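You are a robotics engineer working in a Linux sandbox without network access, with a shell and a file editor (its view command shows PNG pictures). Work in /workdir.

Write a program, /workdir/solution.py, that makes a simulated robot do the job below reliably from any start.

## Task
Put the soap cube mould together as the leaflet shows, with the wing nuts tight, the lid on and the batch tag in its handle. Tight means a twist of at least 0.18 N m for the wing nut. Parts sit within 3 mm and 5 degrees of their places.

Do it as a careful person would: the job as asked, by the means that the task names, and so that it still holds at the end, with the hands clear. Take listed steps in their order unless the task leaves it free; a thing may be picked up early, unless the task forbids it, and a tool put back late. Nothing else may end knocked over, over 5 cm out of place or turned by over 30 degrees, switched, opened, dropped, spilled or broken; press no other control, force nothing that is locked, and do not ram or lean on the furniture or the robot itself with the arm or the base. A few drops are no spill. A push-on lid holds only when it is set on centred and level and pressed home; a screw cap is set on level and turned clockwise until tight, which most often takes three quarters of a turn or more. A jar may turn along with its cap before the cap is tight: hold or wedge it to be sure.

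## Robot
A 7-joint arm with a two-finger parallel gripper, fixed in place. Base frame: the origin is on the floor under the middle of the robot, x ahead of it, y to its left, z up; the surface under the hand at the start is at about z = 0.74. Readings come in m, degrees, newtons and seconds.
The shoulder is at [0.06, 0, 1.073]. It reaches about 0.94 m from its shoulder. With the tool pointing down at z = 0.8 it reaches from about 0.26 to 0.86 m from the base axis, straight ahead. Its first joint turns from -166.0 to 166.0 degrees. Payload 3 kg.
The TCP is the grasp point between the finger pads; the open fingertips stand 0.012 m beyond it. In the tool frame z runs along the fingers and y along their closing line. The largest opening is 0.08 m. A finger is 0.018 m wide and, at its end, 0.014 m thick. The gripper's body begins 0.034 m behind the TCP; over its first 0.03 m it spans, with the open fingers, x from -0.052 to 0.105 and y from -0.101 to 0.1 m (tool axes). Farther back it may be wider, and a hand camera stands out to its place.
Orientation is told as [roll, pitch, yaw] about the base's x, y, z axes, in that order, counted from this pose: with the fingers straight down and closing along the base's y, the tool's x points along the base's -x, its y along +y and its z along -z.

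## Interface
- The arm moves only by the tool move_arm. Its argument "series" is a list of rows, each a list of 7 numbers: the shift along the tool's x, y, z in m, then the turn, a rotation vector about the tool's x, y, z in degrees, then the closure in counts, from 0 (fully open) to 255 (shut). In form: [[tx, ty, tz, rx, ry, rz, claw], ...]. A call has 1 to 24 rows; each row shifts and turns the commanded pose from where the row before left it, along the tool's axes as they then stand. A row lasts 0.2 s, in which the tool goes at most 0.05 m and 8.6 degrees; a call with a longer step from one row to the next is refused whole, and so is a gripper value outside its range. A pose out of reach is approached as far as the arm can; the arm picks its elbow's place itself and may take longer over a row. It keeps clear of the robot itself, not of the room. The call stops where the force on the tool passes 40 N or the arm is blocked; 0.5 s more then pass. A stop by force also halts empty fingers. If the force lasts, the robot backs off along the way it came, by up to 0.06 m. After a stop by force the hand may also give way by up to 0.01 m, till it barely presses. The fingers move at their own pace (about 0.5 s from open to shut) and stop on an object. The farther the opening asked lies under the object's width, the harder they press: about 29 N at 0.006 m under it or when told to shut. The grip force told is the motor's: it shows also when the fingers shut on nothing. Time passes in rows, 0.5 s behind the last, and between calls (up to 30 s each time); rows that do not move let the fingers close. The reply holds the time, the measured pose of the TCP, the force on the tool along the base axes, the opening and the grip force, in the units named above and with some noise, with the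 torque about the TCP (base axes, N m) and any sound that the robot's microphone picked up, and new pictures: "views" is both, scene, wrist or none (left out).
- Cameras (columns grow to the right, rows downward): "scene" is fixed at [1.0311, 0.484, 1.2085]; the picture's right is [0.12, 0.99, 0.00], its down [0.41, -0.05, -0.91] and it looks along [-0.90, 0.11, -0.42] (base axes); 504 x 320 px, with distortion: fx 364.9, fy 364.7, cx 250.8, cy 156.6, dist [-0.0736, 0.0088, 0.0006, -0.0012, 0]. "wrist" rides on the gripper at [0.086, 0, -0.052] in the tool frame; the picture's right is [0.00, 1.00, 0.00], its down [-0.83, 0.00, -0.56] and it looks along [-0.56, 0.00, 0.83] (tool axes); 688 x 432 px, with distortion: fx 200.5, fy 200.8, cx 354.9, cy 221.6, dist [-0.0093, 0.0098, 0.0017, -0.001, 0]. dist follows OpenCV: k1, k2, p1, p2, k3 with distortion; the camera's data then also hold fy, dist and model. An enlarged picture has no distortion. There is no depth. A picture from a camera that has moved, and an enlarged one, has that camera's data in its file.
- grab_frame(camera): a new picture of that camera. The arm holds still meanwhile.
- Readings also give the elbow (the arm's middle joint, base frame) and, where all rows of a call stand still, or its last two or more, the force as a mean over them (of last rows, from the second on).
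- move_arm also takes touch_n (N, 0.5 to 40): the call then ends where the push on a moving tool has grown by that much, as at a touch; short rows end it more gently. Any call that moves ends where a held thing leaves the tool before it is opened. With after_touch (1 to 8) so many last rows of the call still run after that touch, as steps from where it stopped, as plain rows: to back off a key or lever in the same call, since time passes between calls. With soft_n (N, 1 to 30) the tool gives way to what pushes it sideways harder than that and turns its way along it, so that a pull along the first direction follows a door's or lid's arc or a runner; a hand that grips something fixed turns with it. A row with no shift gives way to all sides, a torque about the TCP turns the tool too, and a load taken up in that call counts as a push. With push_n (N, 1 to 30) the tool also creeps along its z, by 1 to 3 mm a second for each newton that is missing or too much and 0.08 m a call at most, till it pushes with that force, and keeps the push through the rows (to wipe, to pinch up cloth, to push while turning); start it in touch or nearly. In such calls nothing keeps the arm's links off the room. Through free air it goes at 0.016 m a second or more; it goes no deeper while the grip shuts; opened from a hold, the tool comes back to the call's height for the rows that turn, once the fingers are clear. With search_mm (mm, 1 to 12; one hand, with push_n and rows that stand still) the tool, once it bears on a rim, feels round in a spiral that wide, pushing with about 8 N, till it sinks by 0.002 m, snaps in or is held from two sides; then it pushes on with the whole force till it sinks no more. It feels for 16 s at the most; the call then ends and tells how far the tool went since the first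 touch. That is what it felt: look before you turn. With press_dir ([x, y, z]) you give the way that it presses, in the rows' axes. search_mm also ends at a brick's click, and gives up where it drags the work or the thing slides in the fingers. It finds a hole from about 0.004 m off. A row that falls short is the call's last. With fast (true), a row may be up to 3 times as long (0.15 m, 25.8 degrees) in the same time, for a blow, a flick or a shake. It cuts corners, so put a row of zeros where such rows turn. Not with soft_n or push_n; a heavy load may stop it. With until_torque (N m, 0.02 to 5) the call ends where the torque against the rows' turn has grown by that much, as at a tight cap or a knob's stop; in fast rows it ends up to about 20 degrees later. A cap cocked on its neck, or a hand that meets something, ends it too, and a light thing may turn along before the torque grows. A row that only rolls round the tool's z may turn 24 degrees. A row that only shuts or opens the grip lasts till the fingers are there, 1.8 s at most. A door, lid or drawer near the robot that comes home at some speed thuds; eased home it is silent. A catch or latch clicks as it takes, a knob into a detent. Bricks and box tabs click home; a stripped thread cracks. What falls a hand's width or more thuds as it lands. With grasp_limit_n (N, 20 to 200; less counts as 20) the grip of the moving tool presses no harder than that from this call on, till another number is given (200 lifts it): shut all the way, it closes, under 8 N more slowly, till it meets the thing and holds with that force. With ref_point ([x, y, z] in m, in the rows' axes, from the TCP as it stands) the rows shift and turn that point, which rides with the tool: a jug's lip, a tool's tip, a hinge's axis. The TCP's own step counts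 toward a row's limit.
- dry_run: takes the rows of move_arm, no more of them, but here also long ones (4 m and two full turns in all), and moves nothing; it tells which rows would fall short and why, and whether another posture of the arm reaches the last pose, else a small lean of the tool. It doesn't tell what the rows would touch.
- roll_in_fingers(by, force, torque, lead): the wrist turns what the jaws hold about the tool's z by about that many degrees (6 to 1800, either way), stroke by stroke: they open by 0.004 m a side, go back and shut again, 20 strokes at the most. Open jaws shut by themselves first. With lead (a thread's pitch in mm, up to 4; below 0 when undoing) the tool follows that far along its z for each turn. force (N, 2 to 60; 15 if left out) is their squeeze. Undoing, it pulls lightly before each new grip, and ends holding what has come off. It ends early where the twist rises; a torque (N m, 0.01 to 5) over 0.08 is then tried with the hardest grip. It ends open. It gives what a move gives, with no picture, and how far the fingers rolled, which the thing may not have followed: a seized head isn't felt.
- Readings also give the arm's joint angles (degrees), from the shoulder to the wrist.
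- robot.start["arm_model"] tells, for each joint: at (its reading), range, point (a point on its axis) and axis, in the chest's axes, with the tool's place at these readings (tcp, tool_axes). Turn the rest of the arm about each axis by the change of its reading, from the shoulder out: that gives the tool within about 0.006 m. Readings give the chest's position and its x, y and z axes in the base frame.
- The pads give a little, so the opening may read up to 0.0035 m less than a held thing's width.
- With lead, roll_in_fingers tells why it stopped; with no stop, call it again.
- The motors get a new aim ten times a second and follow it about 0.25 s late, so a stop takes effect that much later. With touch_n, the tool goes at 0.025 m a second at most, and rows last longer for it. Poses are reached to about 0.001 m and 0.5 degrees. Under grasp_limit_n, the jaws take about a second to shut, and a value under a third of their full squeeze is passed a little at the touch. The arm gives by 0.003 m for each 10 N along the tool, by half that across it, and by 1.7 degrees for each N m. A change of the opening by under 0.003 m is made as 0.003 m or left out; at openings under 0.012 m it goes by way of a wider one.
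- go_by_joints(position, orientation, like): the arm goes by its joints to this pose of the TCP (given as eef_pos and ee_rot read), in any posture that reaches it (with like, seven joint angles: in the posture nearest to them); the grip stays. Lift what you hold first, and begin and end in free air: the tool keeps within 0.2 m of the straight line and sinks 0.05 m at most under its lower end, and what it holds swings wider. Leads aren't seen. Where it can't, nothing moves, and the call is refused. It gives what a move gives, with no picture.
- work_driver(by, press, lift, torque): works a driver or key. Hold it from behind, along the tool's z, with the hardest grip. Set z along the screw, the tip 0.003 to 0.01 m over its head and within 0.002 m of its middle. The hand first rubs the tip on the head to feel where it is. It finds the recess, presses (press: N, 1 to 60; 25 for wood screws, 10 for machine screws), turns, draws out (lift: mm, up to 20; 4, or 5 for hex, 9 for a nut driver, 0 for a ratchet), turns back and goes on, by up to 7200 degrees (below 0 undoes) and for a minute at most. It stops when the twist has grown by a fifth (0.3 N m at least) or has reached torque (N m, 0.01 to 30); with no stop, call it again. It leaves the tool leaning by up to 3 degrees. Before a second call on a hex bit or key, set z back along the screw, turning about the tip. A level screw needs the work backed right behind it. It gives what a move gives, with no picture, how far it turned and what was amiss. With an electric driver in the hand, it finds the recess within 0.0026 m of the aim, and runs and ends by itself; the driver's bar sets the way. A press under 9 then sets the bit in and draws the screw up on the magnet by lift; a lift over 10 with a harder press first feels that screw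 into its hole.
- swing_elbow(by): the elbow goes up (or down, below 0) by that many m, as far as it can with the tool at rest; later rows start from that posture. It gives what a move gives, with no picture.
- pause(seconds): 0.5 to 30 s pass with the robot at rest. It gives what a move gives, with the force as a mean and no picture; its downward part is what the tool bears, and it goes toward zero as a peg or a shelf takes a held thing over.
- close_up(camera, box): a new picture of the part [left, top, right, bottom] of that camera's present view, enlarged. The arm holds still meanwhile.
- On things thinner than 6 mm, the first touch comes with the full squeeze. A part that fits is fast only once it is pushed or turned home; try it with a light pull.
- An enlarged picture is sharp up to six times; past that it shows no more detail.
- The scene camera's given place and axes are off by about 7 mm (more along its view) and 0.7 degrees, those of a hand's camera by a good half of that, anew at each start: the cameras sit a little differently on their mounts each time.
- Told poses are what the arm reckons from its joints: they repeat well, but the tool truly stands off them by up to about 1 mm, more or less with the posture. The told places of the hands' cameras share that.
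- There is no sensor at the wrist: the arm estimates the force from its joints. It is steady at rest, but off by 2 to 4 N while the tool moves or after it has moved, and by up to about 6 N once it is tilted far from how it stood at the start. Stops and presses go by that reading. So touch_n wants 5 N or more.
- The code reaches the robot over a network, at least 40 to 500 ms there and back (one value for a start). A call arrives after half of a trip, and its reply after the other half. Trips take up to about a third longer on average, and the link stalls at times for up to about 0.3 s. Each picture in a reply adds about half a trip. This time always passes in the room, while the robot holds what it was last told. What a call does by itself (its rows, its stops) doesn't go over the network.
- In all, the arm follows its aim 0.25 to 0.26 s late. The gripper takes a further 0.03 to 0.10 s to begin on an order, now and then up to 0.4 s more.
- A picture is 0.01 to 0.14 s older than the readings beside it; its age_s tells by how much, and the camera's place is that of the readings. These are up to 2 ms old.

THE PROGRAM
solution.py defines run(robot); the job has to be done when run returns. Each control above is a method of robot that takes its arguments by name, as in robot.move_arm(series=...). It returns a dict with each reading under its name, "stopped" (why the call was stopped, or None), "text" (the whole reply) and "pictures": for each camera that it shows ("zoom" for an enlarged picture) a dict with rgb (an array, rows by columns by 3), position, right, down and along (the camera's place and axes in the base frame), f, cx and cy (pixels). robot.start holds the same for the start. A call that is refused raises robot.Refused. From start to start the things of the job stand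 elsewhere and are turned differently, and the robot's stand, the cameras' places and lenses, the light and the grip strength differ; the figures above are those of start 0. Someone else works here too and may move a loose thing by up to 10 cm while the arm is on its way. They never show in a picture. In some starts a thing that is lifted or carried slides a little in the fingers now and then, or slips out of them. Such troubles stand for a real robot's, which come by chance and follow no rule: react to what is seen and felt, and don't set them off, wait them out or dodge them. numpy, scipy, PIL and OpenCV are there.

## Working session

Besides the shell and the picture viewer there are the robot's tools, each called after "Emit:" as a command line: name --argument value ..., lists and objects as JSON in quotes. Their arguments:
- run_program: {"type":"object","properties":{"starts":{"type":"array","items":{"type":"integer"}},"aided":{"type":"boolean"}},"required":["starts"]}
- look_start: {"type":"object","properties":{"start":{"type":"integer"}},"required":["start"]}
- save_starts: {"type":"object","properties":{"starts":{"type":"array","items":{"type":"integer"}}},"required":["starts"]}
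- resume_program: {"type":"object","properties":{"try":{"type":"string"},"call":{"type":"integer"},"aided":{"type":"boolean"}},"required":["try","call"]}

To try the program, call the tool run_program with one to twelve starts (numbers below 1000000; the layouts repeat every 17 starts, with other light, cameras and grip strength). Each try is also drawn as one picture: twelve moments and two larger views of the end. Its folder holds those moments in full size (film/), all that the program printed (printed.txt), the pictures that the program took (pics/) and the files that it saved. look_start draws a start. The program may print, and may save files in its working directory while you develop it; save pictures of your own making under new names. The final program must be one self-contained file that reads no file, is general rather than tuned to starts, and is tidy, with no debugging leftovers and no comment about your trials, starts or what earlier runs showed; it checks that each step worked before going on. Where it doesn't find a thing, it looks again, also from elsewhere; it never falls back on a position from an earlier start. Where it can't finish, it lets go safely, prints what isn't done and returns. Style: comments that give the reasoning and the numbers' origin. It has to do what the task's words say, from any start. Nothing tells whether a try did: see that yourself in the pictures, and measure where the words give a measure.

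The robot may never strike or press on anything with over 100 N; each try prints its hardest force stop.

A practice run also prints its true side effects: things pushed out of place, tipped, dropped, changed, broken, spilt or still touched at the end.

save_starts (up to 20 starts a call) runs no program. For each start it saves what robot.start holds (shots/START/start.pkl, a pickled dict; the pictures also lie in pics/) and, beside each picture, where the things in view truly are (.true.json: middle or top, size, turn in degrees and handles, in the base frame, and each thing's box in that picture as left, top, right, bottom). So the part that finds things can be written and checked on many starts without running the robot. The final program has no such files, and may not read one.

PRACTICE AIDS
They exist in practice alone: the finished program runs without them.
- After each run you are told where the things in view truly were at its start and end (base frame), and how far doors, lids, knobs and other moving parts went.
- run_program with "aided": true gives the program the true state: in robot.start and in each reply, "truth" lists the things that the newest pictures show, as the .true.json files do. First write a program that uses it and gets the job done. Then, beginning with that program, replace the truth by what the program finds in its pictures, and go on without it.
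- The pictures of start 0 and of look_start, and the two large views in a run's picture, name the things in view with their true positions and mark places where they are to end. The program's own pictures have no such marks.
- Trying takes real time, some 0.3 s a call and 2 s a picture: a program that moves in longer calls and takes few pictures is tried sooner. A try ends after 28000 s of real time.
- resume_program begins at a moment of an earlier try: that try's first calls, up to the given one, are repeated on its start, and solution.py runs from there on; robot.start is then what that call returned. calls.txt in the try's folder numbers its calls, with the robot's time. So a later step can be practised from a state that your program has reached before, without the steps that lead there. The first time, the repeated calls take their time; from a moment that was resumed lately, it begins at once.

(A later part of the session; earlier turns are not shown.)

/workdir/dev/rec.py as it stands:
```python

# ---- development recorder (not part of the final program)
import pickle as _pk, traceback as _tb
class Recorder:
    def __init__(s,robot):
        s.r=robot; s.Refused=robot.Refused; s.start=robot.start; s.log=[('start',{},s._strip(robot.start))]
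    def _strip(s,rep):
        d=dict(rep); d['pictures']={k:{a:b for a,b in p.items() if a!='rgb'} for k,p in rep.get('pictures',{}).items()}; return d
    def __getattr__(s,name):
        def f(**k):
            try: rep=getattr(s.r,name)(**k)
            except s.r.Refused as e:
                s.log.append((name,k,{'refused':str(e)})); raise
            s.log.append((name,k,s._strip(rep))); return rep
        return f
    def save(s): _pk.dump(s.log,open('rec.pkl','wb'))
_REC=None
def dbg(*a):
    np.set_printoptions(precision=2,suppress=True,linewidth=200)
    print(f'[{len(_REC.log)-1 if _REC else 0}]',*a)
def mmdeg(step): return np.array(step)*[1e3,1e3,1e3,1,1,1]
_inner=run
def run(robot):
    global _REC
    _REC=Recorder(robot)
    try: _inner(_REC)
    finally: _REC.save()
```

```bash
cd /workdir && cat dev/build.py dev/dv.py dev/x_survey.py dev/reach.py; cat truth_list.txt | head -80
```

```text
"""build.py [extra.py] : dev build (with recorder); build.py --final : clean build"""
import sys,glob,re
src=''.join(open(f).read() for f in sorted(glob.glob('/workdir/src/*.py')))
if '--final' in sys.argv:
    out=[l for l in src.split('\n') if not l.strip().startswith('dbg(')]
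    src='\n'.join(out).rstrip('\n')+'\n'
else:
    for f in sys.argv[1:]: src+='\n'+open(f).read()
    src+=open('/workdir/dev/rec.py').read()
compile(src,'solution.py','exec'); open('/workdir/solution.py','w').write(src)
import sys,pickle,glob,json,time,os
for f in sorted(glob.glob('/workdir/src/*.py')): exec(compile(open(f).read(),f,'exec'))
from PIL import Image, ImageDraw
np.set_printoptions(precision=2,suppress=True,linewidth=170)
MT=pose((.086,-.0016,-.0518),Rotation.from_matrix(np.array([[0,1,0],[-.827,0,-.5622],[-.5622,0,.827]]).T).as_matrix())
def overlay(view,things,others=(),scale=2,crop=False,hand=False,gain=1.):
    im=cv2.resize(np.clip(view.rgb*gain,0,255).astype(np.uint8),None,fx=scale,fy=scale,interpolation=cv2.INTER_CUBIC)
    if hand and len(view.hand):
        u,v=np.meshgrid(np.arange(0,view.extent[0],4),np.arange(0,view.extent[1],4)); uv=np.c_[u.ravel(),v.ravel()]
        P=apply(view.camera,np.c_[(uv-view.centre)/view.focal,np.ones(len(uv))])
        for q in uv[view.hidden(P,view.hand)]: cv2.circle(im,tuple(int(a) for a in (q+.5)*scale),1,(255,0,255),-1)
    e=Edges(view,things,others,.001) if things else None
    if e is not None and len(e.points):
        g,w=e.match(np.zeros(len(e.points)),np.hypot(1,.4*MM/e.pixel_size))
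        for p,n,ww in zip(e.pixels,e.normals,w):
            t=np.array([n[1],-n[0]])*2.5/scale; a=((p-t+.5)*scale-.5)*16; b=((p+t+.5)*scale-.5)*16
            cv2.line(im,tuple(int(x) for x in a),tuple(int(x) for x in b),(0,255,0) if ww>.5 else (255,255,0) if ww>.15 else (255,0,0),1,cv2.LINE_AA,4)
        if crop:
            lo=np.maximum((e.pixels.min(0)-15)*scale,0).astype(int); hi=((e.pixels.max(0)+15)*scale).astype(int); im=im[lo[1]:hi[1],lo[0]:hi[0]]
    return im
def sheet(ims,out='/workdir/m1.png',width=1500,labels=None):
    x=y=h=0; pos=[]
    for i in ims:
        if x+i.shape[1]>width and x>0: x=0;y+=h+3;h=0
        pos.append((x,y)); x+=i.shape[1]+3; h=max(h,i.shape[0])
    W=Image.new('RGB',(max(p[0]+i.shape[1] for p,i in zip(pos,ims)),y+h)); d=ImageDraw.Draw(W)
    for k,(p,i) in enumerate(zip(pos,ims)):
        W.paste(Image.fromarray(np.ascontiguousarray(i).astype(np.uint8)),p)
        if labels: d.text((p[0]+2,p[1]+2),str(labels[k]),fill=(255,255,0))
    W.save(out)
def mmdeg(step): return np.array(step)*[1e3,1e3,1e3,1,1,1]
def run(robot):
    arm=Arm(robot)
    b=[t for t in robot.start['truth'] if t['name']=='cube mould base'][0]
    M=standing((*b['centre'][:2],.769),b['yaw']); y0=b['yaw']
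    def shot(p,yaw,away,lean,slant,half):
        T=arm.viewpoint(apply(M,p),y0+yaw,away,lean,slant)
        try: arm.fly(T)
        except Trouble as e: print('X',p,yaw,str(e)[:100]); return
        arm.rows([np.zeros(6)])
        arm.look(apply(M,np.array(p)+[(i*half[0],j*half[1],0) for i in(-1,1) for j in (-1,1)]))
    for yaw,lean,slant in ((90,0,20),(90,-18,40),(0,0,20),(0,20,0),(180,20,0),(180,0,20)):
        shot((0,0,0),yaw,.24,lean,slant,(.15,.1))
    for x in (-.32,0,.32):
        for yaw in ((180,90,0) if x else (0,90,180)):
            shot((x,-.08,0),yaw,.3,12,8,(.2,.2))
from dv import *
print('start base  | r from shoulder axis: farwall, studs(+x,-x far), ld1 mid/nearend, ld2 mid/nearend, sw2 mid, sd4, tag, lid, lw')
for s in range(17):
    th={}
    for c in ('scene','wrist'):
        for t in json.load(open(f'shots/{s}/pics/000_{c}.true.json'))['things']: th[(t['name'],tuple(t['centre']))]=t
    g=lambda n:[t for k,t in th.items() if k[0]==n]
    b=g('cube mould base')[0]; M=standing((*b['centre'][:2],.769),b['yaw'])
    r=lambda x,y: round(float(np.linalg.norm(apply(M,(x,y,0))[:2]-(.06,0))),3)
    rr=lambda t: round(float(np.linalg.norm(np.array(t['centre'][:2])-(.06,0))),3)
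    print(s,b['centre'][:2],b['yaw'],'|',r(0,.07),'studs',r(.125,.07),r(-.125,.07),'ld1',r(.295,.038),r(.205,.038),'ld2',r(.295,.08),r(.205,.08),'sw',r(.355,-.065),r(.4,-.065),'sd',r(.308,-.065),'tag',r(.37,-.18),'lid',rr(g('mould lid')[0]),g('mould lid')[0]['yaw'],'lw',[rr(t) for t in g('long mould wall')])
===== 0 [0.1502, 0.4441, 1.0718] [0.0, 0.0, -0.1] [77.4, -16.1, 1.1, 136.2, 0.3, 60.0, 78.4] [-0.0001, 0.0, 1.0729] [0.06, 0.0, 0.0] [1.0311 0.484  1.2085] (320, 504, 3) 364.9 200.5 (432, 688, 3)
   batch tag [0.535, 0.49, 0.774] 0.0 0 [0.074, 0.002, 0.05] 
   clamp bar [0.165, 0.473, 0.762] 90.0 0 [0.036, 0.172, 0.01] 
   clamp bar [0.165, 0.535, 0.762] 90.0 0 [0.036, 0.172, 0.01] 
   cube mould base [0.165, 0.67, 0.793] 0.0 0 [0.29, 0.18, 0.088] 
   long divider [0.46, 0.708, 0.771] 0.0 0 [0.207, 0.003, 0.044] 
   long divider [0.46, 0.75, 0.771] 0.0 0 [0.207, 0.003, 0.044] 
   long mould wall [-0.115, 0.51, 0.774] 180.0 0 [0.276, 0.02, 0.05] 
   long mould wall [-0.115, 0.565, 0.774] 0.0 0 [0.276, 0.02, 0.05] 
   mould lid [-0.167, 0.719, 0.767] 18.0 0 [0.209, 0.16, 0.036] 
   short divider [0.35, 0.605, 0.771] 90.0 0 [0.13, 0.003, 0.044] 
   short divider [0.391, 0.605, 0.771] 90.0 0 [0.13, 0.003, 0.044] 
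   short divider [0.432, 0.605, 0.771] 90.0 0 [0.13, 0.003, 0.044] 
   short divider [0.473, 0.605, 0.771] 90.0 0 [0.13, 0.003, 0.044] 
   short mould wall [0.52, 0.605, 0.774] -90.0 0 [0.13, 0.012, 0.05] 
   short mould wall [0.565, 0.605, 0.774] 90.0 0 [0.13, 0.012, 0.05] 
   wing nut [0.452, 0.469, 0.758] 166.0 0 [0.033, 0.017, 0.019] 
===== 1 [0.281, 0.4073, 1.0526] [0.0, 0.0, 0.0] [60.9, -13.2, 0.6, 136.1, 0.2, 57.0, 61.4] [0.0001, -0.0001, 1.0731] [0.06, 0.0, 0.0] [0.9709 0.2181 1.2647] (320, 504, 3) 353.8 200.5 (432, 688, 3)
   batch tag [0.53, 0.443, 0.774] 0.0 0 [0.074, 0.002, 0.05] 
   clamp bar [0.16, 0.425, 0.762] 90.0 0 [0.036, 0.172, 0.01] 
   clamp bar [0.16, 0.487, 0.762] 90.0 0 [0.036, 0.172, 0.01] 
   cube mould base [0.16, 0.622, 0.793] 0.0 0 [0.29, 0.18, 0.088] 
   long divider [0.455, 0.66, 0.771] 0.0 0 [0.207, 0.003, 0.044] 
   long divider [0.455, 0.702, 0.771] 0.0 0 [0.207, 0.003, 0.044] 
   long mould wall [-0.158, 0.519, 0.774] -3.0 0 [0.276, 0.02, 0.05] 
   long mould wall [-0.097, 0.415, 0.774] -8.0 0 [0.276, 0.02, 0.05] 
   mould lid [-0.13, 0.685, 0.767] -8.0 0 [0.209, 0.16, 0.036] 
   short divider [0.345, 0.557, 0.771] 90.0 0 [0.13, 0.003, 0.044] 
   short divider [0.386, 0.557, 0.771] 90.0 0 [0.13, 0.003, 0.044] 
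   short divider [0.427, 0.557, 0.771] 90.0 0 [0.13, 0.003, 0.044] 
   short divider [0.468, 0.557, 0.771] 90.0 0 [0.13, 0.003, 0.044] 
   short mould wall [0.515, 0.557, 0.774] -90.0 0 [0.13, 0.012, 0.05] 
   short mould wall [0.56, 0.558, 0.774] 90.0 0 [0.13, 0.012, 0.05] 
   wing nut [0.347, 0.442, 0.758] -175.0 0 [0.033, 0.017, 0.019] 
===== 2 [0.1363, 0.4092, 1.0125] [-0.1, 0.0, 0.0] [77.9, -18.3, 1.5, 147.6, 0.6, 50.8, 78.9] [-0.0001, -0.0001, 1.0729] [0.06, 0.0, 0.0] [ 0.7574 -0.0725  1.0726] (320, 504, 3) 405.6 200.5 (432, 688, 3)
   batch tag [0.55, 0.531, 0.774] -1.0 0  
   clamp bar [0.18, 0.524, 0.762] 89.0 0  
   clamp bar [0.182, 0.586, 0.762] 89.0 0  
   cube mould base [0.185, 0.721, 0.793] -1.0 0  
   long divider [0.481, 0.751, 0.771] -1.0 0  
   long divider [0.482, 0.793, 0.771] -1.0 0  
   long mould wall [-0.143, 0.581, 0.774] 1.0 0  
   long mould wall [-0.098, 0.623, 0.774] -1.0 0  
   mould lid [-0.099, 0.748, 0.767] -1.0 0  
   short divider [0.368, 0.651, 0.771] 89.0 0  
   short divider [0.409, 0.65, 0.771] 89.0 0  
   short divider [0.45, 0.649, 0.771] 89.0 0  
   short divider [0.491, 0.648, 0.771] 89.0 0  
   short mould wall [0.538, 0.647, 0.774] -91.0 0  
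   short mould wall [0.583, 0.646, 0.774] 89.0 0  
   wing nut [0.471, 0.488, 0.758] -170.0 0  
===== 3 [-0.0733, 0.396, 1.0634] [0.0, 0.0, 0.0] [90.5, -23.1, 17.1, 142.8, 7.7, 59.5, 102.4] [0.0, -0.0001, 1.0731] [0.06, 0.0, 0.0] [1.002  0.4829 1.091 ] (320, 504, 3) 369.9 200.5 (432, 688, 3)
   batch tag [0.482, 0.49, 0.774] -1.0 0  
   clamp bar [0.112, 0.481, 0.762] 89.0 0  
   clamp bar [0.113, 0.543, 0.762] 89.0 0  
   cube mould base [0.116, 0.678, 0.793] -1.0 0  
   long divider [0.412, 0.71, 0.771] -1.0 0  
   long divider [0.413, 0.752, 0.771] -1.0 0  
   long mould wall [-0.21, 0.469, 0.774] 171.0 0  
   long mould wall [-0.166, 0.579, 0.774] -1.0 0  
   mould lid [-0.188, 0.718, 0.767] -179.0 0  
   short divider [0.299, 0.609, 0.771] 89.0 0  
   short divider [0.34, 0.608, 0.771] 89.0 0  
   short divider [0.381, 0.607, 0.771] 89.0 0  
   short divider [0.422, 0.606, 0.771] 89.0 0  
   short mould wall [0.469, 0.605, 0.774] -91.0 0  
   short mould wall [0.515, 0.604, 0.774] 89.0 0  
   wing nut [0.247, 0.5, 0.758] 89.0 0  
===== 4 [-0.1753, 0.451, 1.0663] [0.0, 0.0, 0.0] [111.8, -6.3, 5.6, 126.6, 0.7, 59.6, 117.0] [-0.0001, 0.0002, 1.0732] [0.06, 0.0, 0.0] [0.8827 0.167  1.2994] (320, 504, 3) 361.5 200.5 (432, 688, 3)
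   batch tag [0.485, 0.428, 0.774] -1.0 0  
   clamp bar [0.114, 0.419, 0.762] 89.0 0  
   clamp bar [0.116, 0.481, 0.762] 89.0 0  
   cube mould base [0.118, 0.616, 0.793] -1.0 0  
   long divider [0.414, 0.648, 0.771] -1.0 0  
   long divider [0.415, 0.69, 0.771] -1.0 0  
   long mould wall [-0.26, 0.462, 0.774] 176.0 0  
   long mould wall [-0.164, 0.516, 0.774] -1.0 0  
   mould lid [-0.259, 0.663, 0.767] 10.0 0  
   short divider [0.302, 0.547, 0.771] 89.0 0  
   short divider [0.343, 0.546, 0.771] 89.0 0  
```

```bash
cd /workdir && cat dev/rec.py dev/x_t.py mont.py dev/show.py; ls start0/pics pics shots/0 shots/0/pics runs/007_start9 runs/007_start9/pics | head -100; cd /workdir && python3 -c "
import sys; sys.path.insert(0,'dev')
exec(open('dev/reach.py').read())"
```

```text
# ---- development recorder (not part of the final program)
import pickle as _pk, traceback as _tb
class Recorder:
    def __init__(s,robot):
        s.r=robot; s.Refused=robot.Refused; s.start=robot.start; s.log=[('start',{},s._strip(robot.start))]
    def _strip(s,rep):
        d=dict(rep); d['pictures']={k:{a:b for a,b in p.items() if a!='rgb'} for k,p in rep.get('pictures',{}).items()}; return d
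    def __getattr__(s,name):
        def f(**k):
            try: rep=getattr(s.r,name)(**k)
            except s.r.Refused as e:
                s.log.append((name,k,{'refused':str(e)})); raise
            s.log.append((name,k,s._strip(rep))); return rep
        return f
    def save(s): _pk.dump(s.log,open('rec.pkl','wb'))
_REC=None
def dbg(*a):
    np.set_printoptions(precision=2,suppress=True,linewidth=200)
    print(f'[{len(_REC.log)-1 if _REC else 0}]',*a)
def mmdeg(step): return np.array(step)*[1e3,1e3,1e3,1,1,1]
_inner=run
def run(robot):
    global _REC
    _REC=Recorder(robot)
    try: _inner(_REC)
    finally: _REC.save()
def run(robot):
    arm=Arm(robot)
    M=standing((.165,.72,0),0)
    def tp(x,y,z,yaw): return tool_pose(apply(M,(x,y,z)),yaw)
    def rep(n,T): dbg(n,mmdeg(to_step(inv(T)@arm.tool)),arm.force,arm.torque,arm.joints,arm.reply['stopped'],arm.reply['t'])
    # reach
    for r in (.785,.795,.80,.803,.806):
        y=np.sqrt(r*r-.105**2)-.72
        try: T=tp(0,y,.90,180); arm.fly(T); rep(f'fly {r}',T)
        except Trouble as e: dbg(r,e); arm.move(T,.05); rep('move',T)
        for z in (.885,.85,.82,.9): T=tp(0,y,z,180); arm.move(T,.04); rep(f'  z{z}',T)
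    arm.fly(tp(-.165,0,.92,90)); arm.jaws(0.0)
    arm.move(tp(-.165,0,.771,90),touch_n=8); rep('down',arm.aim)
    arm.move(tp(-.150,0,.771,90),.01,touch_n=25); rep('push base',tp(-.15,0,.771,90))
    arm.move(tp(-.165,0,.771,90)); arm.move(tp(-.165,0,.92,90))
    arm.fly(tp(.37,-.205,.92,90)); arm.move(tp(.37,-.205,.765,90),touch_n=8); rep('down',arm.aim)
    arm.move(tp(.37,-.188,.765,90),.01,touch_n=15); rep('push rack',tp(.37,-.188,.765,90))
    arm.move(tp(.37,-.205,.765,90)); arm.move(tp(.37,-.205,.92,90)); arm.jaws(.08)
    P=apply(M,(.2,.06,.76))
    arm.fly(arm.viewpoint(P,20,.2,-10,35)); arm.rows([np.zeros(6)]); arm.look(P+np.array([(-.03,-.04,0),(.03,.04,0)]))
    P=apply(M,(.185,-.02,.76))
    arm.fly(arm.viewpoint(P,90,.2,10,0)); arm.rows([np.zeros(6)]); arm.look(P+np.array([(-.02,-.02,0),(.02,.02,0)]))
    P=apply(M,(0.1,-.1,.755))
    arm.fly(arm.viewpoint(P,90,.22,-25,62)); arm.rows([np.zeros(6)]); arm.look(P+np.array([(-.05,-.02,0),(.05,.02,0)]))
import sys
from PIL import Image
def mont(files,out,cols=3,scale=1):
    ims=[Image.open(f).convert('RGB') for f in files]
    w=max(i.width for i in ims);h=max(i.height for i in ims)
    rows=(len(ims)+cols-1)//cols
    W=Image.new('RGB',(w*cols,h*rows))
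    for k,i in enumerate(ims): W.paste(i,((k%cols)*w,(k//cols)*h))
    if scale!=1: W=W.resize((int(W.width*scale),int(W.height*scale)),Image.LANCZOS)
    W.save(out)
if __name__=='__main__':
    mont(sys.argv[4:],sys.argv[1],int(sys.argv[2]),float(sys.argv[3]))
import sys,pickle
from PIL import Image, ImageDraw
def show(pkl,idx,out='m1.png',cols=2,scale=1):
    S=pickle.load(open(pkl,'rb'))
    ims=[]
    for i in idx:
        im=Image.fromarray(S[i]['pic']['rgb']); ImageDraw.Draw(im).text((3,3),f"{i} {S[i]['name']}",fill=(255,255,0)); ims.append(im)
    w=max(i.width for i in ims);h=max(i.height for i in ims)
    rows=(len(ims)+cols-1)//cols
    W=Image.new('RGB',(w*cols,h*rows))
    for k,i in enumerate(ims): W.paste(i,((k%cols)*w,(k//cols)*h))
    if scale!=1: W=W.resize((int(W.width*scale),int(W.height*scale)),Image.LANCZOS)
    W.save(out)
if __name__=='__main__':
    show(sys.argv[1],eval(sys.argv[2]),*(sys.argv[3:4]),*[int(a) for a in sys.argv[4:5]],*[float(a) for a in sys.argv[5:6]])
pics:

runs/007_start9:
calls.txt
film
film.png
pics
printed.txt
rec.pkl
solution.py

runs/007_start9/pics:
000_scene.json
000_scene.png
000_wrist.json
000_wrist.png
003_zoom.json
003_zoom.png
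007_zoom.json
007_zoom.png
010_zoom.json
010_zoom.png
014_zoom.json
014_zoom.png
018_zoom.json
018_zoom.png
021_zoom.json
021_zoom.png
027_zoom.json
027_zoom.png
030_zoom.json
030_zoom.png
034_zoom.json
034_zoom.png
037_zoom.json
037_zoom.png
041_zoom.json
041_zoom.png
045_zoom.json
045_zoom.png
048_zoom.json
048_zoom.png

shots/0:
pics
start.pkl

shots/0/pics:
000_scene.json
000_scene.png
000_scene.true.json
000_wrist.json
000_wrist.png
000_wrist.true.json

start0/pics:
000_scene.json
000_scene.png
000_wrist.json
000_wrist.png
start base  | r from shoulder axis: farwall, studs(+x,-x far), ld1 mid/nearend, ld2 mid/nearend, sw2 mid, sd4, tag, lid, lw
0 [0.165, 0.67] 0.0 | 0.747 studs 0.775 0.74 ld1 0.813 0.773 ld2 0.85 0.812 sw 0.76 0.788 sd 0.733 tag 0.682 lid 0.754 18.0 lw [0.591, 0.539]
1 [0.16, 0.622] 0.0 | 0.699 studs 0.728 0.692 ld1 0.769 0.727 ld2 0.805 0.765 sw 0.719 0.748 sd 0.69 tag 0.645 lid 0.711 -8.0 lw [0.563, 0.444]
2 [0.185, 0.721] -1.0 | 0.801 studs 0.828 0.793 ld1 0.863 0.825 ld2 0.9 0.864 sw 0.807 0.834 sd 0.781 tag 0.726 lid 0.765 -1.0 lw [0.643, 0.615]
3 [0.116, 0.678] -1.0 | 0.75 studs 0.768 0.753 ld1 0.793 0.759 ld2 0.831 0.799 sw 0.732 0.758 sd 0.708 tag 0.648 lid 0.76 -179.0 lw [0.622, 0.541]
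4 [0.118, 0.616] -1.0 | 0.689 studs 0.708 0.691 ld1 0.739 0.702 ld2 0.776 0.741 sw 0.683 0.71 sd 0.656 tag 0.604 lid 0.736 10.0 lw [0.563, 0.562]
5 [0.143, 0.619] 1.0 | 0.694 studs 0.721 0.688 ld1 0.762 0.72 ld2 0.799 0.759 sw 0.712 0.741 sd 0.683 tag 0.638 lid 0.666 1.0 lw [0.58, 0.494]
6 [0.165, 0.72] 0.0 | 0.797 studs 0.823 0.79 ld1 0.857 0.819 ld2 0.894 0.858 sw 0.8 0.827 sd 0.774 tag 0.719 lid 0.769 176.0 lw [0.674, 0.568]
7 [0.145, 0.729] -2.0 | 0.804 studs 0.822 0.804 ld1 0.847 0.814 ld2 0.886 0.854 sw 0.785 0.81 sd 0.761 tag 0.699 lid 0.817 -94.0 lw [0.665, 0.614]
8 [0.1, 0.706] 0.0 | 0.777 studs 0.793 0.781 ld1 0.816 0.783 ld2 0.854 0.823 sw 0.753 0.777 sd 0.729 tag 0.667 lid 0.79 90.0 lw [0.646, 0.542]
9 [0.411, 0.601] -45.0 | 0.764 studs 0.745 0.802 ld1 0.721 0.712 ld2 0.762 0.754 sw 0.634 0.648 sd 0.622 tag 0.53 lid 0.846 -47.0 lw [0.728, 0.686]
10 [0.155, 0.721] 0.0 | 0.797 studs 0.821 0.792 ld1 0.853 0.816 ld2 0.891 0.855 sw 0.796 0.822 sd 0.77 tag 0.713 lid 0.808 107.0 lw [0.642, 0.571]
11 [0.2, 0.614] 0.0 | 0.698 studs 0.734 0.684 ld1 0.784 0.738 ld2 0.819 0.775 sw 0.739 0.77 sd 0.709 tag 0.67 lid 0.699 -92.0 lw [0.526, 0.473]
12 [0.215, 0.62] 0.0 | 0.707 studs 0.745 0.691 ld1 0.797 0.75 ld2 0.832 0.787 sw 0.754 0.785 sd 0.723 tag 0.685 lid 0.683 -158.0 lw [0.53, 0.47]
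13 [0.165, 0.72] 0.0 | 0.797 studs 0.823 0.79 ld1 0.857 0.819 ld2 0.894 0.858 sw 0.8 0.827 sd 0.774 tag 0.719 lid 0.76 -9.0 lw [0.639, 0.589]
14 [0.165, 0.72] 0.0 | 0.797 studs 0.823 0.79 ld1 0.857 0.819 ld2 0.894 0.858 sw 0.8 0.827 sd 0.774 tag 0.719 lid 0.815 131.0 lw [0.639, 0.587]
15 [0.107, 0.63] 0.0 | 0.702 studs 0.721 0.704 ld1 0.75 0.714 ld2 0.788 0.753 sw 0.693 0.72 sd 0.667 tag 0.614 lid 0.786 -48.0 lw [0.632, 0.525]
16 [0.215, 0.67] 0.0 | 0.756 studs 0.791 0.741 ld1 0.839 0.794 ld2 0.875 0.832 sw 0.791 0.821 sd 0.762 tag 0.718 lid 0.758 -53.0 lw [0.593, 0.521]
```

View /workdir/start0/pics/000_scene.png

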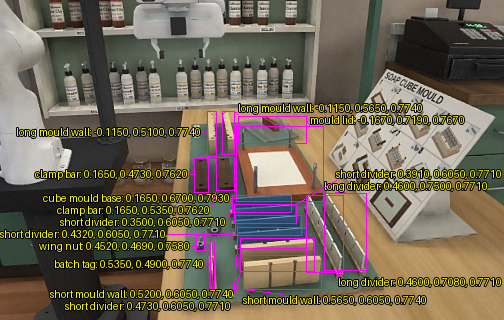

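```bash
cd /workdir && ls runs/007_start16/pics/*.png && python3 mont.py m1.png 3 0.8 runs/007_start16/pics/0{03,07,14,18,25,28,31,35,38,42,45,49}_zoom.png 2>&1 | tail -1; cat runs/007_start16/printed.txt | head; cat runs/007_start16/calls.txt | head -20
```

```text
runs/007_start16/pics/000_scene.png
runs/007_start16/pics/000_wrist.png
runs/007_start16/pics/003_zoom.png
runs/007_start16/pics/007_zoom.png
runs/007_start16/pics/011_zoom.png
runs/007_start16/pics/014_zoom.png
runs/007_start16/pics/018_zoom.png
runs/007_start16/pics/021_zoom.png
runs/007_start16/pics/025_zoom.png
runs/007_start16/pics/028_zoom.png
runs/007_start16/pics/032_zoom.png
runs/007_start16/pics/036_zoom.png
runs/007_start16/pics/039_zoom.png
runs/007_start16/pics/043_zoom.png
runs/007_start16/pics/047_zoom.png
FileNotFoundError: [Errno 2] No such file or directory: 'runs/007_start16/pics/031_zoom.png'
X (0.32, -0.08, 0) 90 go_by_joints was refused: it found no way there; nothing moved
X (0.32, -0.08, 0) 0 go_by_joints was refused: it found no way there; nothing moved
1 3.3 s go_by_joints
2 4.3 s move_arm
3 4.5 s close_up
4 6.3 s go_by_joints
5 7.2 s move_arm
6 7.4 s close_up
7 11.0 s go_by_joints
8 11.9 s move_arm
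9 12.1 s close_up
10 13.7 s go_by_joints
11 14.6 s move_arm
12 14.8 s close_up
13 19.2 s go_by_joints
14 20.1 s move_arm
15 20.3 s close_up
16 21.8 s go_by_joints
17 22.7 s move_arm
18 22.9 s close_up
19 25.1 s go_by_joints
20 26.0 s move_arm
```

```bash
cd /workdir && python3 mont.py m1.png 3 0.75 runs/007_start16/pics/0{03,07,11,18,25,28,32,36,39,43,47}_zoom.png
```

```text
(no output)
```

View /workdir/m1.png

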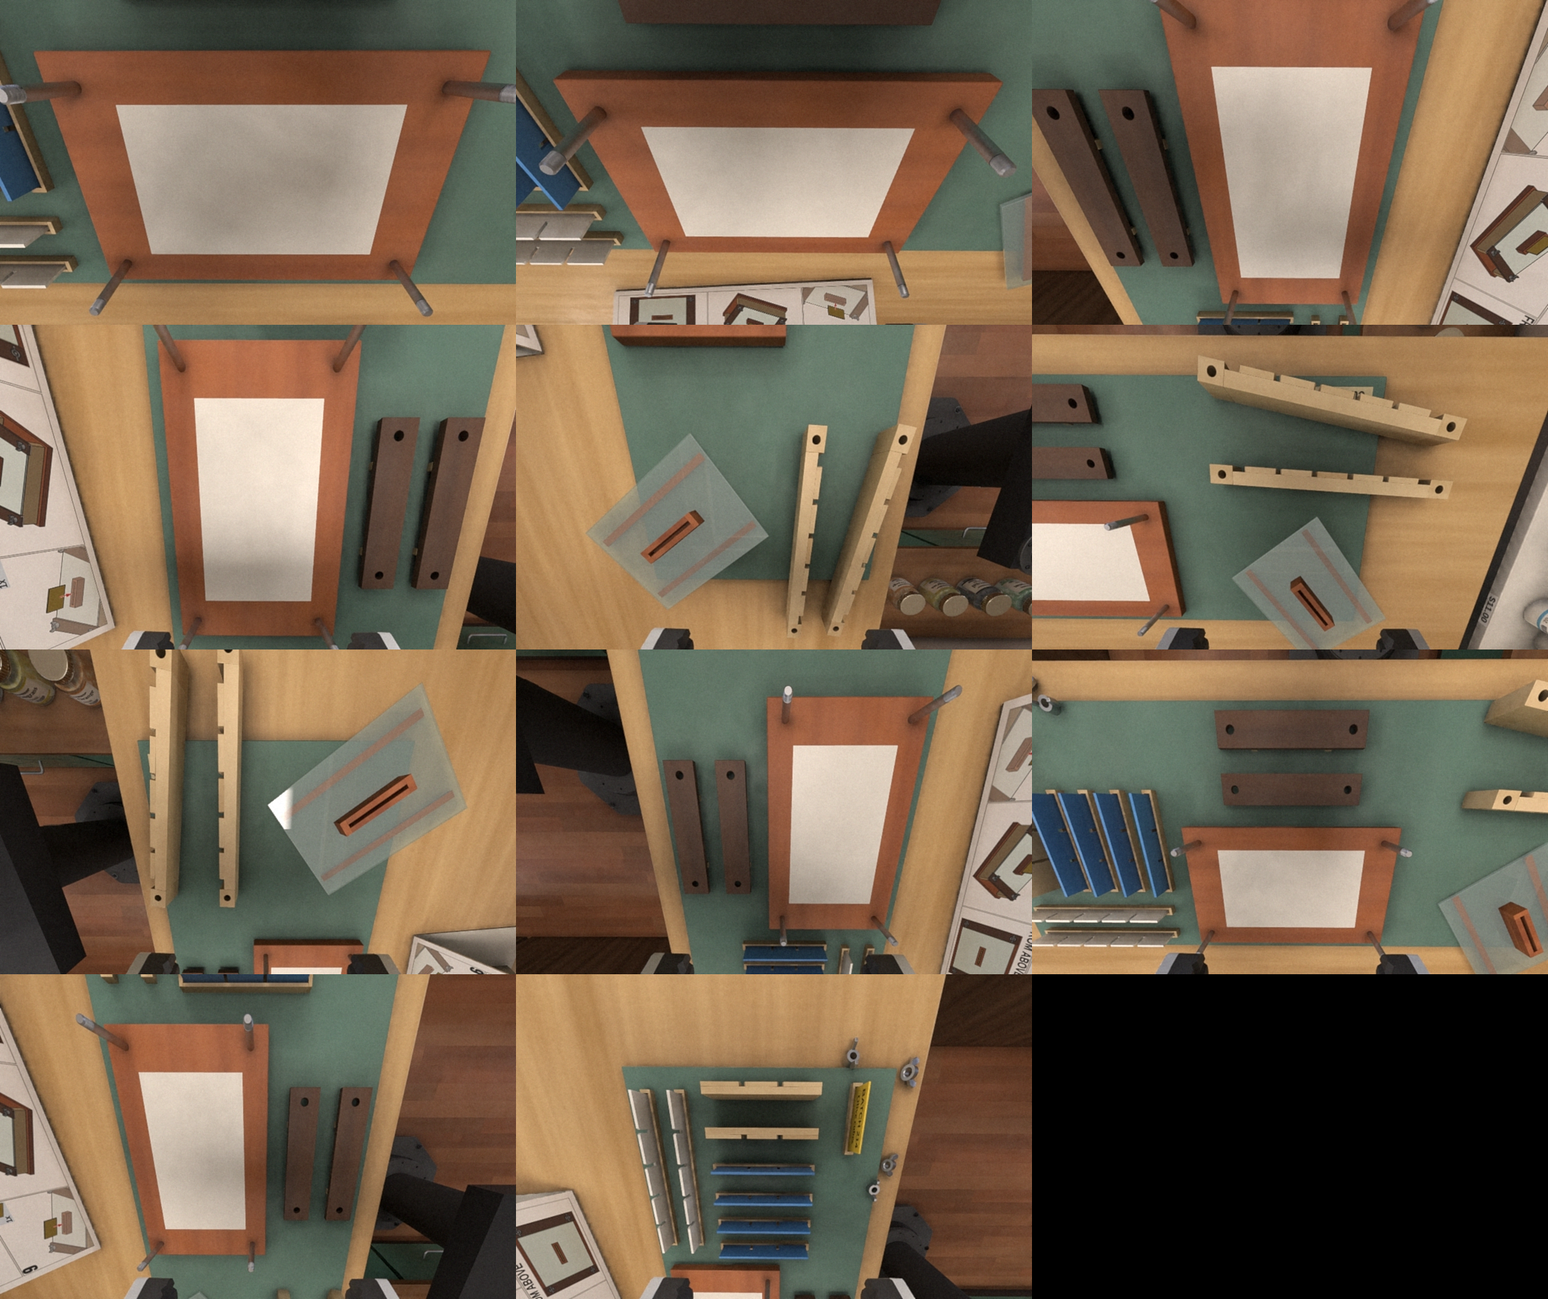

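```bash
cd /workdir && cat runs/006_start0/solution.py | tail -40; cut -c1-330 runs/006_start0/printed.txt | head -60; cut -c1-220 runs/008_start14/printed.txt
```

```text
        pic=list(r['pictures'].values())[0]
        s.shots.append(dict(name=name,pic=pic,pos=s.last['eef_pos'],rot=s.last['ee_rot'],box=box,cam=cam))
        return pic
    def zoom_at(s,name,P,z):
        c=s.p+s.R@np.array([.086,0,-.052]);v=s.R.T@(np.array(P)-c)
        x=v[1];y=v@[-.8269,0,-.5624];w=v@[-.5624,0,.8269]
        u=354.9+200.5*x/w;vv=221.6+200.5*y/w
        hw,hh=344/z,216/z
        u=np.clip(u,hw,688-hw);vv=np.clip(vv,hh,432-hh)
        return s.shot(name,[u-hw,vv-hh,u+hw,vv+hh])
    def aim(s,P,yaw,dist,tilt=0):
        R=Rz(yaw)@Rot.from_euler('y',tilt,degrees=True).as_matrix()@R0
        c=np.array(P)-dist*(R@np.array([-.5624,0,.8269]))
        s.go(c-R@np.array([.086,0,-.052]),R)
    def save(s): pickle.dump(s.shots,open('shots.pkl','wb'))
def run(robot):
    a=A(robot)
    r=robot.go_by_joints(position=[0.165,0.6,0.95],orientation=[0,0,0],like=[80,20,0,110,0,50,80]); a.last=r; print(r['text']); a.sync()
    def raw(rows,**k):
        r=robot.move_arm(series=rows,**k); a.last=r; a.sync()
        print(np.round(np.sum(rows,0)[:6]*[1e3,1e3,1e3,1,1,1],2),'->',r['t'],np.round((np.array(r['eef_pos'])-[.165,.6,.95])*1e3,1),r['ee_rot'],r['wrist_force'],r['wrist_torque'],r['stopped'])
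        return r
    for i in range(3): raw([[0,0,0,0,0,0,0]])
    for d in (.0003,.0003,.0003,.0003,-.0003,-.0003,-.0003,-.0003,.001,-.001): raw([[d,0,0,0,0,0,0]])
    for d in (.0003,.0003,.0003,-.0003,-.0003,-.0003,.001,-.001): raw([[0,d,0,0,0,0,0]])
    for d in (.1,.1,.1,-.1,-.1,-.1,.5,-.5): raw([[0,0,0,0,0,d,0]])
    for d in (.2,.2,-.2,-.2): raw([[0,0,0,0,d,0,0]])
    for i in range(6): raw([[0,0,0.005,0,0,0,0]])
    for i in range(3): raw([[0,0,-0.01,0,0,0,0]])
    raw([[0,0,0.005,0,0,0,0]]*6,touch_n=6)
    raw([[0,0,0,0,0,0,0]]*3)
    r=robot.pause(seconds=2); print(r['text'])
    raw([[0,0.04,0,0,0,0,0]]*2);raw([[0,-0.04,0,0,0,0,0]]*2);raw([[0,0,0,0,0,0,0]])
    r=robot.dry_run(series=[[0,0,0,0,0,90,0],[0.3,0,0,0,0,0,0]]); print(r)
    for c in (100,200,230,245,255,0):
        r=raw([[0,0,0,0,0,0,c]]); print(c,r['gripper_width'],r['gripper_force']); a.shot(f'c{c}',[200,230,520,431])
        if c in (0,255): a.shot(f's{c}',[170,20,290,96],'scene')
    r=robot.go_by_joints(position=[0.165,0.6,0.95],orientation=[0,0,90],like=[80,20,0,110,0,50,-10]); a.last=r; print(r['text']); a.sync()
    a.shot(f's',None,'scene');a.shot(f's',[170,20,330,121],'scene')
    a.save()
t: 1.7
eef_pos: [0.1652, 0.6005, 0.9499]
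ee_rot: [-0.1, 0.0, -0.2]
wrist_force: [0.8, 1.9, -1.0]
wrist_torque: [-0.09, 0.14, 0.04]
gripper_width: 0.0799
gripper_force: 0.1
joint angles: [81.6, 18.4, -1.7, 112.6, 0.7, 49.0, 79.7]
elbow: [0.0881, 0.1759, 1.347]
chest position: [-0.0001, 0.0001, 1.0729]
chest axes: [[1.0, 0.0001, 0.0], [-0.0001, 1.0, 0.0], [0.0, 0.0, 1.0]]
[0. 0. 0. 0. 0. 0.] -> 2.5 [0.2 0.  0. ] [0.0, 0.0, -0.1] [0.0, 0.8, -0.9] [0.03, 0.08, 0.04] None
[0. 0. 0. 0. 0. 0.] -> 3.3 [0.2 0.  0. ] [0.0, 0.0, -0.1] [0.0, 0.9, -0.9] [0.01, 0.07, 0.04] None
[0. 0. 0. 0. 0. 0.] -> 4.1 [0.2 0.  0. ] [0.0, 0.0, -0.1] [0.1, 0.8, -1.0] [0.01, 0.09, 0.04] None
[0.3 0.  0.  0.  0.  0. ] -> 4.8 [0.2 0.  0. ] [0.0, 0.0, -0.1] [0.1, 1.0, -1.0] [0.0, 0.1, 0.05] None
[0.3 0.  0.  0.  0.  0. ] -> 5.6 [-0.9  0.1 -0.1] [0.0, 0.0, -0.1] [0.6, 2.0, -1.0] [-0.07, 0.12, 0.07] None
[0.3 0.  0.  0.  0.  0. ] -> 6.4 [-0.8  0.1 -0.1] [0.0, 0.0, -0.1] [0.6, 2.0, -0.8] [-0.06, 0.12, 0.05] None
[0.3 0.  0.  0.  0.  0. ] -> 7.2 [-0.8  0.1 -0.1] [0.0, 0.0, -0.1] [0.7, 1.9, -0.9] [-0.04, 0.14, 0.05] None
[-0.3  0.   0.   0.   0.   0. ] -> 7.9 [-0.8  0.1 -0.1] [0.0, 0.0, -0.1] [0.7, 1.9, -0.7] [-0.03, 0.12, 0.05] None
[-0.3  0.   0.   0.   0.   0. ] -> 8.7 [-0.8  0.1 -0.1] [0.0, 0.0, -0.1] [0.7, 2.0, -0.9] [-0.09, 0.12, 0.03] None
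[-0.3  0.   0.   0.   0.   0. ] -> 9.5 [-0.8  0.1 -0.1] [0.0, 0.0, -0.1] [0.6, 1.9, -0.9] [-0.06, 0.13, 0.04] None
[-0.3  0.   0.   0.   0.   0. ] -> 10.2 [0.3 0.1 0. ] [0.0, 0.0, -0.1] [-0.1, 0.5, -1.4] [0.07, 0.02, 0.07] None
[1. 0. 0. 0. 0. 0.] -> 11.0 [-0.7  0.  -0.3] [0.0, 0.0, -0.1] [-0.4, -0.6, -1.1] [0.22, -0.02, 0.08] None
[-1.  0.  0.  0.  0.  0.] -> 11.8 [ 0.1 -0.2  0. ] [0.0, 0.0, -0.1] [-0.4, -0.7, -0.5] [0.2, -0.01, 0.08] None
[0.  0.3 0.  0.  0.  0. ] -> 12.6 [ 0.  -0.2  0. ] [0.0, 0.0, -0.1] [-0.5, -0.7, -0.5] [0.2, -0.04, 0.07] None
[0.  0.3 0.  0.  0.  0. ] -> 13.3 [ 0.3  1.  -0.1] [0.0, 0.0, -0.1] [0.4, -0.9, -1.0] [0.23, 0.02, 0.02] None
[0.  0.3 0.  0.  0.  0. ] -> 14.1 [ 0.3  1.  -0.2] [0.0, 0.0, -0.1] [0.5, -0.8, -0.9] [0.24, 0.01, 0.04] None
[ 0.  -0.3  0.   0.   0.   0. ] -> 14.9 [ 0.3  1.  -0.1] [0.0, 0.0, -0.1] [0.5, -0.7, -1.0] [0.22, 0.01, 0.03] None
[ 0.  -0.3  0.   0.   0.   0. ] -> 15.7 [ 0.2 -0.1 -0.2] [0.0, 0.0, -0.1] [-1.3, 0.4, -0.5] [0.1, -0.1, 0.09] None
[ 0.  -0.3  0.   0.   0.   0. ] -> 16.4 [ 0.1 -0.1 -0.1] [0.0, 0.0, -0.1] [-1.0, 0.4, -0.4] [0.09, -0.08, 0.09] None
[0. 1. 0. 0. 0. 0.] -> 17.2 [ 0.4  1.  -0.2] [0.0, 0.0, -0.1] [-0.8, -0.5, -1.3] [0.15, -0.08, 0.13] None
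[ 0. -1.  0.  0.  0.  0.] -> 18.0 [ 0.  -0.3 -0.2] [0.0, 0.0, -0.1] [-0.7, -0.3, -0.1] [0.1, -0.05, 0.11] None
[0.  0.  0.  0.  0.  0.1] -> 18.8 [ 0.  -0.2 -0.2] [0.0, 0.0, -0.1] [-0.7, -0.2, -0.1] [0.07, -0.06, 0.1] None
[0.  0.  0.  0.  0.  0.1] -> 19.5 [ 0.  -0.2 -0.2] [0.0, 0.0, -0.1] [-0.7, -0.2, -0.1] [0.07, -0.03, 0.11] None
[0.  0.  0.  0.  0.  0.1] -> 20.3 [ 0.  -0.2 -0.2] [0.0, 0.0, -0.1] [-0.6, -0.1, -0.1] [0.06, -0.01, 0.1] None
[ 0.   0.   0.   0.   0.  -0.1] -> 21.3 [ 0.  -0.2 -0.2] [0.0, 0.0, -0.1] [-0.7, -0.2, -0.1] [0.08, -0.04, 0.09] None
[ 0.   0.   0.   0.   0.  -0.1] -> 22.1 [ 0.  -0.2 -0.2] [0.0, 0.0, -0.1] [-0.6, -0.1, -0.2] [0.07, -0.04, 0.09] None
[ 0.   0.   0.   0.   0.  -0.1] -> 22.9 [ 0.  -0.2 -0.2] [0.0, 0.0, -0.1] [-0.6, -0.2, 0.0] [0.09, -0.02, 0.11] None
[0.  0.  0.  0.  0.  0.5] -> 23.6 [ 0.  -0.2 -0.2] [0.0, 0.0, -0.6] [-0.5, -0.5, -1.4] [0.08, -0.03, 0.08] None
[ 0.   0.   0.   0.   0.  -0.5] -> 24.4 [ 0.  -0.2 -0.2] [0.0, 0.0, -0.1] [-2.0, 0.1, -1.8] [0.03, -0.17, 0.08] None
[0.  0.  0.  0.  0.2 0. ] -> 25.2 [ 0.  -0.2 -0.2] [0.0, 0.0, -0.1] [-1.9, 0.2, -1.8] [0.02, -0.16, 0.06] None
[0.  0.  0.  0.  0.2 0. ] -> 26.0 [ 0.1 -0.2 -0.1] [0.1, 0.5, -0.1] [-1.2, -0.1, -0.7] [0.01, -0.08, 0.12] None
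[ 0.   0.   0.   0.  -0.2  0. ] -> 26.8 [ 0.1 -0.2 -0.2] [0.1, 0.5, -0.1] [-1.2, 0.1, -0.7] [-0.03, -0.09, 0.12] None
[ 0.   0.   0.   0.  -0.2  0. ] -> 27.5 [ 0.  -0.2 -0.2] [0.0, 0.0, -0.1] [0.3, -0.5, -0.9] [0.04, 0.05, 0.12] None
[0. 0. 5. 0. 0. 0.] -> 28.3 [ 0.1  0.1 -4.7] [0.0, 0.0, -0.1] [-0.5, -0.1, -1.2] [-0.05, -0.06, 0.14] None
[0. 0. 5. 0. 0. 0.] -> 29.1 [ 0.   0.  -9.9] [0.0, 0.0, -0.1] [-1.1, 0.0, -0.9] [-0.11, -0.09, 0.16] None
[0. 0. 5. 0. 0. 0.] -> 29.9 [  0.2   0.1 -15.2] [0.0, 0.0, -0.1] [-1.9, 0.7, -0.8] [-0.19, -0.12, 0.23] None
[0. 0. 5. 0. 0. 0.] -> 30.6 [  0.3   0.5 -19.5] [0.0, 0.0, -0.1] [0.9, -0.1, 1.4] [-0.13, 0.19, 0.22] None
[0. 0. 5. 0. 0. 0.] -> 31.4 [  0.1   0.3 -24.8] [0.0, 0.0, -0.1] [0.0, -1.0, 0.5] [0.06, 0.05, 0.15] None
[0. 0. 5. 0. 0. 0.] -> 32.2 [  0.3   0.3 -30.2] [0.0, 0.0, -0.1] [-1.7, -2.0, -0.2] [0.18, -0.16, 0.15] None
[  0.   0. -10.   0.   0.   0.] -> 32.9 [  0.3   0.1 -20.3] [0.0, 0.0, -0.1] [-0.1, -0.7, -0.2] [0.03, -0.06, 0.06] None
[  0.   0. -10.   0.   0.   0.] -> 33.7 [ 0.2  0.1 -9.7] [0.0, 0.0, -0.1] [-0.7, 1.4, -0.5] [-0.15, -0.04, -0.01] None
[  0.   0. -10.   0.   0.   0.] -> 34.5 [-0.1 -0.2 -0.1] [0.0, 0.0, -0.1] [-1.1, 0.3, -1.5] [-0.04, -0.08, 0.0] None
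[ 0.  0. 30.  0.  0.  0.] -> 36.3 [  0.    0.3 -30.2] [0.0, 0.0, -0.1] [-1.3, -0.2, 0.0] [0.03, -0.16, 0.22] None
[0. 0. 0. 0. 0. 0.] -> 37.4 [  0.    0.3 -30.1] [0.0, 0.0, -0.1] [-1.4, -0.4, 0.0] [0.05, -0.17, 0.21] None
t: 40.0
eef_pos: [0.165, 0.6003, 0.9199]
ee_rot: [0.0, 0.0, -0.1]
wrist_force: [-1.2, -0.2, -0.2]
mean force: [-1.34, -0.28, -0.07]
[1] fly 0.785 [-0.3   0.05  0.   -0.2  -0.3   0.1 ] [0.7 0.1 0.4] [ 0.09  0.32 -0.02] [ 79.9  57.5   4.5  54.5  -3.8  68.4 -96.2] None 5.5
[2]   z0.885 [-0.3   0.25  0.1  -0.2  -0.3   0.2 ] [-0.9  0.2  0.7] [-0.08  0.06 -0.04] [ 79.8  58.4   4.6  55.   -4.   67.  -96.1] None 6.7
[3]   z0.85 [ 0.5   0.25 -0.5  -0.2  -0.3   0.2 ] [-0.6  0.6  0.4] [-0.04  0.11 -0.13] [ 81.1  61.2   2.1  55.1  -1.8  64.  -96.9] None 8.5
[4]   z0.82 [ 0.6   0.05 -0.1  -0.2  -0.3   0.2 ] [-0.6  0.6  1.1] [-0.14  0.1  -0.06] [ 80.9  64.2   2.4  54.   -2.2  62.  -96.8] None 10.1
[5]   z0.9 [ 0.1   0.45 -0.8  -0.1  -0.3   0.2 ] [-1.5  0.8 -0.5] [-0.03  0.07 -0.04] [ 80.5  57.2   3.3  54.7  -2.7  68.3 -96.5] None 13.1
[6] fly 0.795 [-0.1   0.34 -0.1  -0.2  -0.3   0.2 ] [-0.5  0.  -0.3] [-0.06  0.11 -0.02] [ 80.8  61.6   3.3  47.   -2.8  71.7 -96.6] None 14.3
[7]   z0.885 [ 0.    0.44  0.2  -0.2  -0.3   0.2 ] [-0.6  0.4  0.9] [-0.07  0.1  -0.03] [ 80.7  62.5   3.4  47.5  -3.   70.3 -96.5] None 15.4
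[8]   z0.85 [ 0.1   0.64 -0.1  -0.2  -0.3   0.2 ] [-0.5  0.   0.1] [ 0.02  0.17 -0.04] [ 80.6  65.3   3.6  47.7  -3.3  67.4 -96.4] None 17.2
[9]   z0.82 [ 0.4  -0.16 -0.4  -0.2  -0.3   0.2 ] [ 0.1 -0.4  0.3] [-0.01  0.21 -0.06] [ 80.6  68.6   3.8  46.1  -3.6  65.7 -96.4] None 18.8
[10]   z0.9 [ 0.    0.14  0.2  -0.2  -0.3   0.2 ] [ 0.6 -0.5  0.7] [ 0.04  0.31 -0.14] [ 80.2  61.7   4.6  46.7  -4.   71.9 -96.2] None 21.8
[11] fly 0.8 [ 0.3  -0.12  1.   -0.2  -0.3   0.2 ] [0.1 1.5 0.2] [ 0.01  0.23 -0.05] [ 80.5  65.    4.6  41.   -4.   74.4 -96.3] None 23.0
[12]   z0.885 [ 0.2  -0.32  0.1  -0.2  -0.3   0.2 ] [-1.1 -0.3  0.8] [-0.02  0.17 -0.19] [ 80.4  65.7   4.6  41.7  -4.2  72.9 -96.2] None 24.2
[13]   z0.85 [ 0.2  -0.32  0.2  -0.2  -0.3   0.2 ] [-0.8 -0.2  0. ] [ 0.06  0.28 -0.06] [ 80.4  68.4   4.8  42.   -4.5  69.9 -96.1] None 25.9
[14]   z0.82 [ 0.1   0.28  0.4  -0.2  -0.3   0.2 ] [0.5 0.7 1.3] [-0.12  0.37 -0.13] [ 80.4  71.6   4.9  40.6  -4.7  68.2 -96.1] None 27.5
[15]   z0.9 [ 0.1  -0.12 -0.4  -0.2  -0.3   0.2 ] [-0.2  0.4  0.3] [-0.01  0.24 -0.22] [ 80.1  64.8   5.6  41.1  -5.   74.5 -96. ] None 30.5
[16] fly 0.803 [ 0.   -0.09 -0.3  -0.2  -0.3   0.2 ] [-0.7  0.2  0.1] [-0.02  0.08 -0.11] [ 80.4  67.2   5.6  36.8  -5.   76.3 -96.1] None 31.6
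[17]   z0.885 [-0.1  -0.09 -0.3  -0.2  -0.3   0.2 ] [-0.3  1.3  0.2] [ 0.02  0.29 -0.07] [ 80.3  67.9   5.6  37.8  -5.2  74.7 -96. ] None 32.9
[18]   z0.85 [ 0.2   0.41 -0.2  -0.2  -0.3   0.2 ] [-1.6 -0.4  0.3] [ 0.02  0.09 -0.12] [ 80.2  70.3   5.7  38.5  -5.5  71.6 -96. ] None 34.6
[19]   z0.82 [ 0.2  -0.09  0.1  -0.2  -0.3   0.2 ] [-0.5  1.1  0.1] [-0.09  0.2  -0.18] [ 80.4  74.5   5.8  35.2  -5.6  70.7 -96. ] None 36.2
[20]   z0.9 [-0.4   0.21  0.3  -0.2  -0.3   0.2 ] [-0.3  0.7 -0.3] [-0.03  0.25 -0.23] [ 80.   67.1   6.5  37.2  -5.9  76.2 -95.9] None 39.2
[21] fly 0.806 [ 0.3   0.53 -0.2  -0.1  -0.3   0.2 ] [-0.9 -0.1  0.3] [ 0.08  0.21 -0.17] [ 83.6  70.6  -3.6  30.6   3.7  79.1 -98.2] None 40.4
[22]   z0.885 [ 0.5   0.13  0.4  -0.2  -0.3   0.2 ] [-0.4  0.6  0.1] [-0.03  0.25 -0.13] [ 83.5  72.1  -3.4  30.1   3.5  78.1 -98.1] None 41.9
[23]   z0.85 [ 0.1  -0.07 -0.3  -0.2  -0.3   0.2 ] [0.2 0.3 0.4] [ 0.02  0.24 -0.11] [ 83.4  74.7  -3.1  30.3   3.3  75.2 -98.1] None 43.7
[24]   z0.82 [-0.1   0.13  0.3   0.   -0.2   0.2 ] [-1.1  0.8  0.8] [-0.12  0.23 -0.13] [ 83.2  78.8  -2.7  27.2   3.   74.  -98. ] None 45.5
[25]   z0.9 [ 0.    0.33  0.3  -0.2  -0.2   0.2 ] [-0.9 -0.3  0.4] [ 0.08  0.21 -0.1 ] [ 83.5  71.2  -3.5  29.5   3.6  79.6 -98.1] None 48.4
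[28] down [-0.2 -0.3 -0.1  0.1 -0.1  0.1] [-0.3 -1.6  0.7] [ 0.17  0.21 -0.13] [92.9 54.2  2.4 80.8 -2.9 44.9  6.5] None 60.0
[29] push base [ 0.2  3.3 -0.3 -0.1 -0.1 -0. ] [-6.1 -0.7  0.8] [ 0.04  0.19 -0.22] [91.8 53.9  2.6 81.3 -2.9 44.7  5.3] None 62.4
[33] down [-0.3 -0.2 -0.2  0.1 -0.1  0.1] [-0.4  0.8  0.4] [-0.2   0.31  0.01] [ 45.9  51.2   1.7  87.7  -2.   41.  -41.4] None 76.3
[34] push rack [ 6.4 -0.5 -0.2 -0.   0.2  0.1] [-1.7 -1.4  1.5] [ 0.08  0.16 -0.04] [ 46.5  52.6   1.7  84.9  -2.2  42.7 -40.8] stopped in row 9: the force on the tool changed by as much as was asked; the commanded pose 
Traceback (most recent call last):
  File "solution.py", line 668, in run
    try: _inner(_REC)
         ~~~~~~^^^^^^
  File "solution.py", line 640, in run
    arm.fly(arm.viewpoint(P,90,.2,10,0)); arm.rows([np.zeros(6)]); arm.look(P+np.array([(-.02,-.02,0),(.02,.02,0)]))
    ~~~~~~~^^^^^^^^^^^^^^^^^^^^^^^^^^^^^
  File "solution.py", line 561, in fly
    reply = self.call('go_by_joints', position=target[:3, 3].tolist(), orientation=orientation.tolist(),
  File "solution.py", line 543, in call
    raise Trouble(f'{control} was refused: {refusal}') from None
<run_path>.Trouble: go_by_joints was refused: it found no way there; nothing moved
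```

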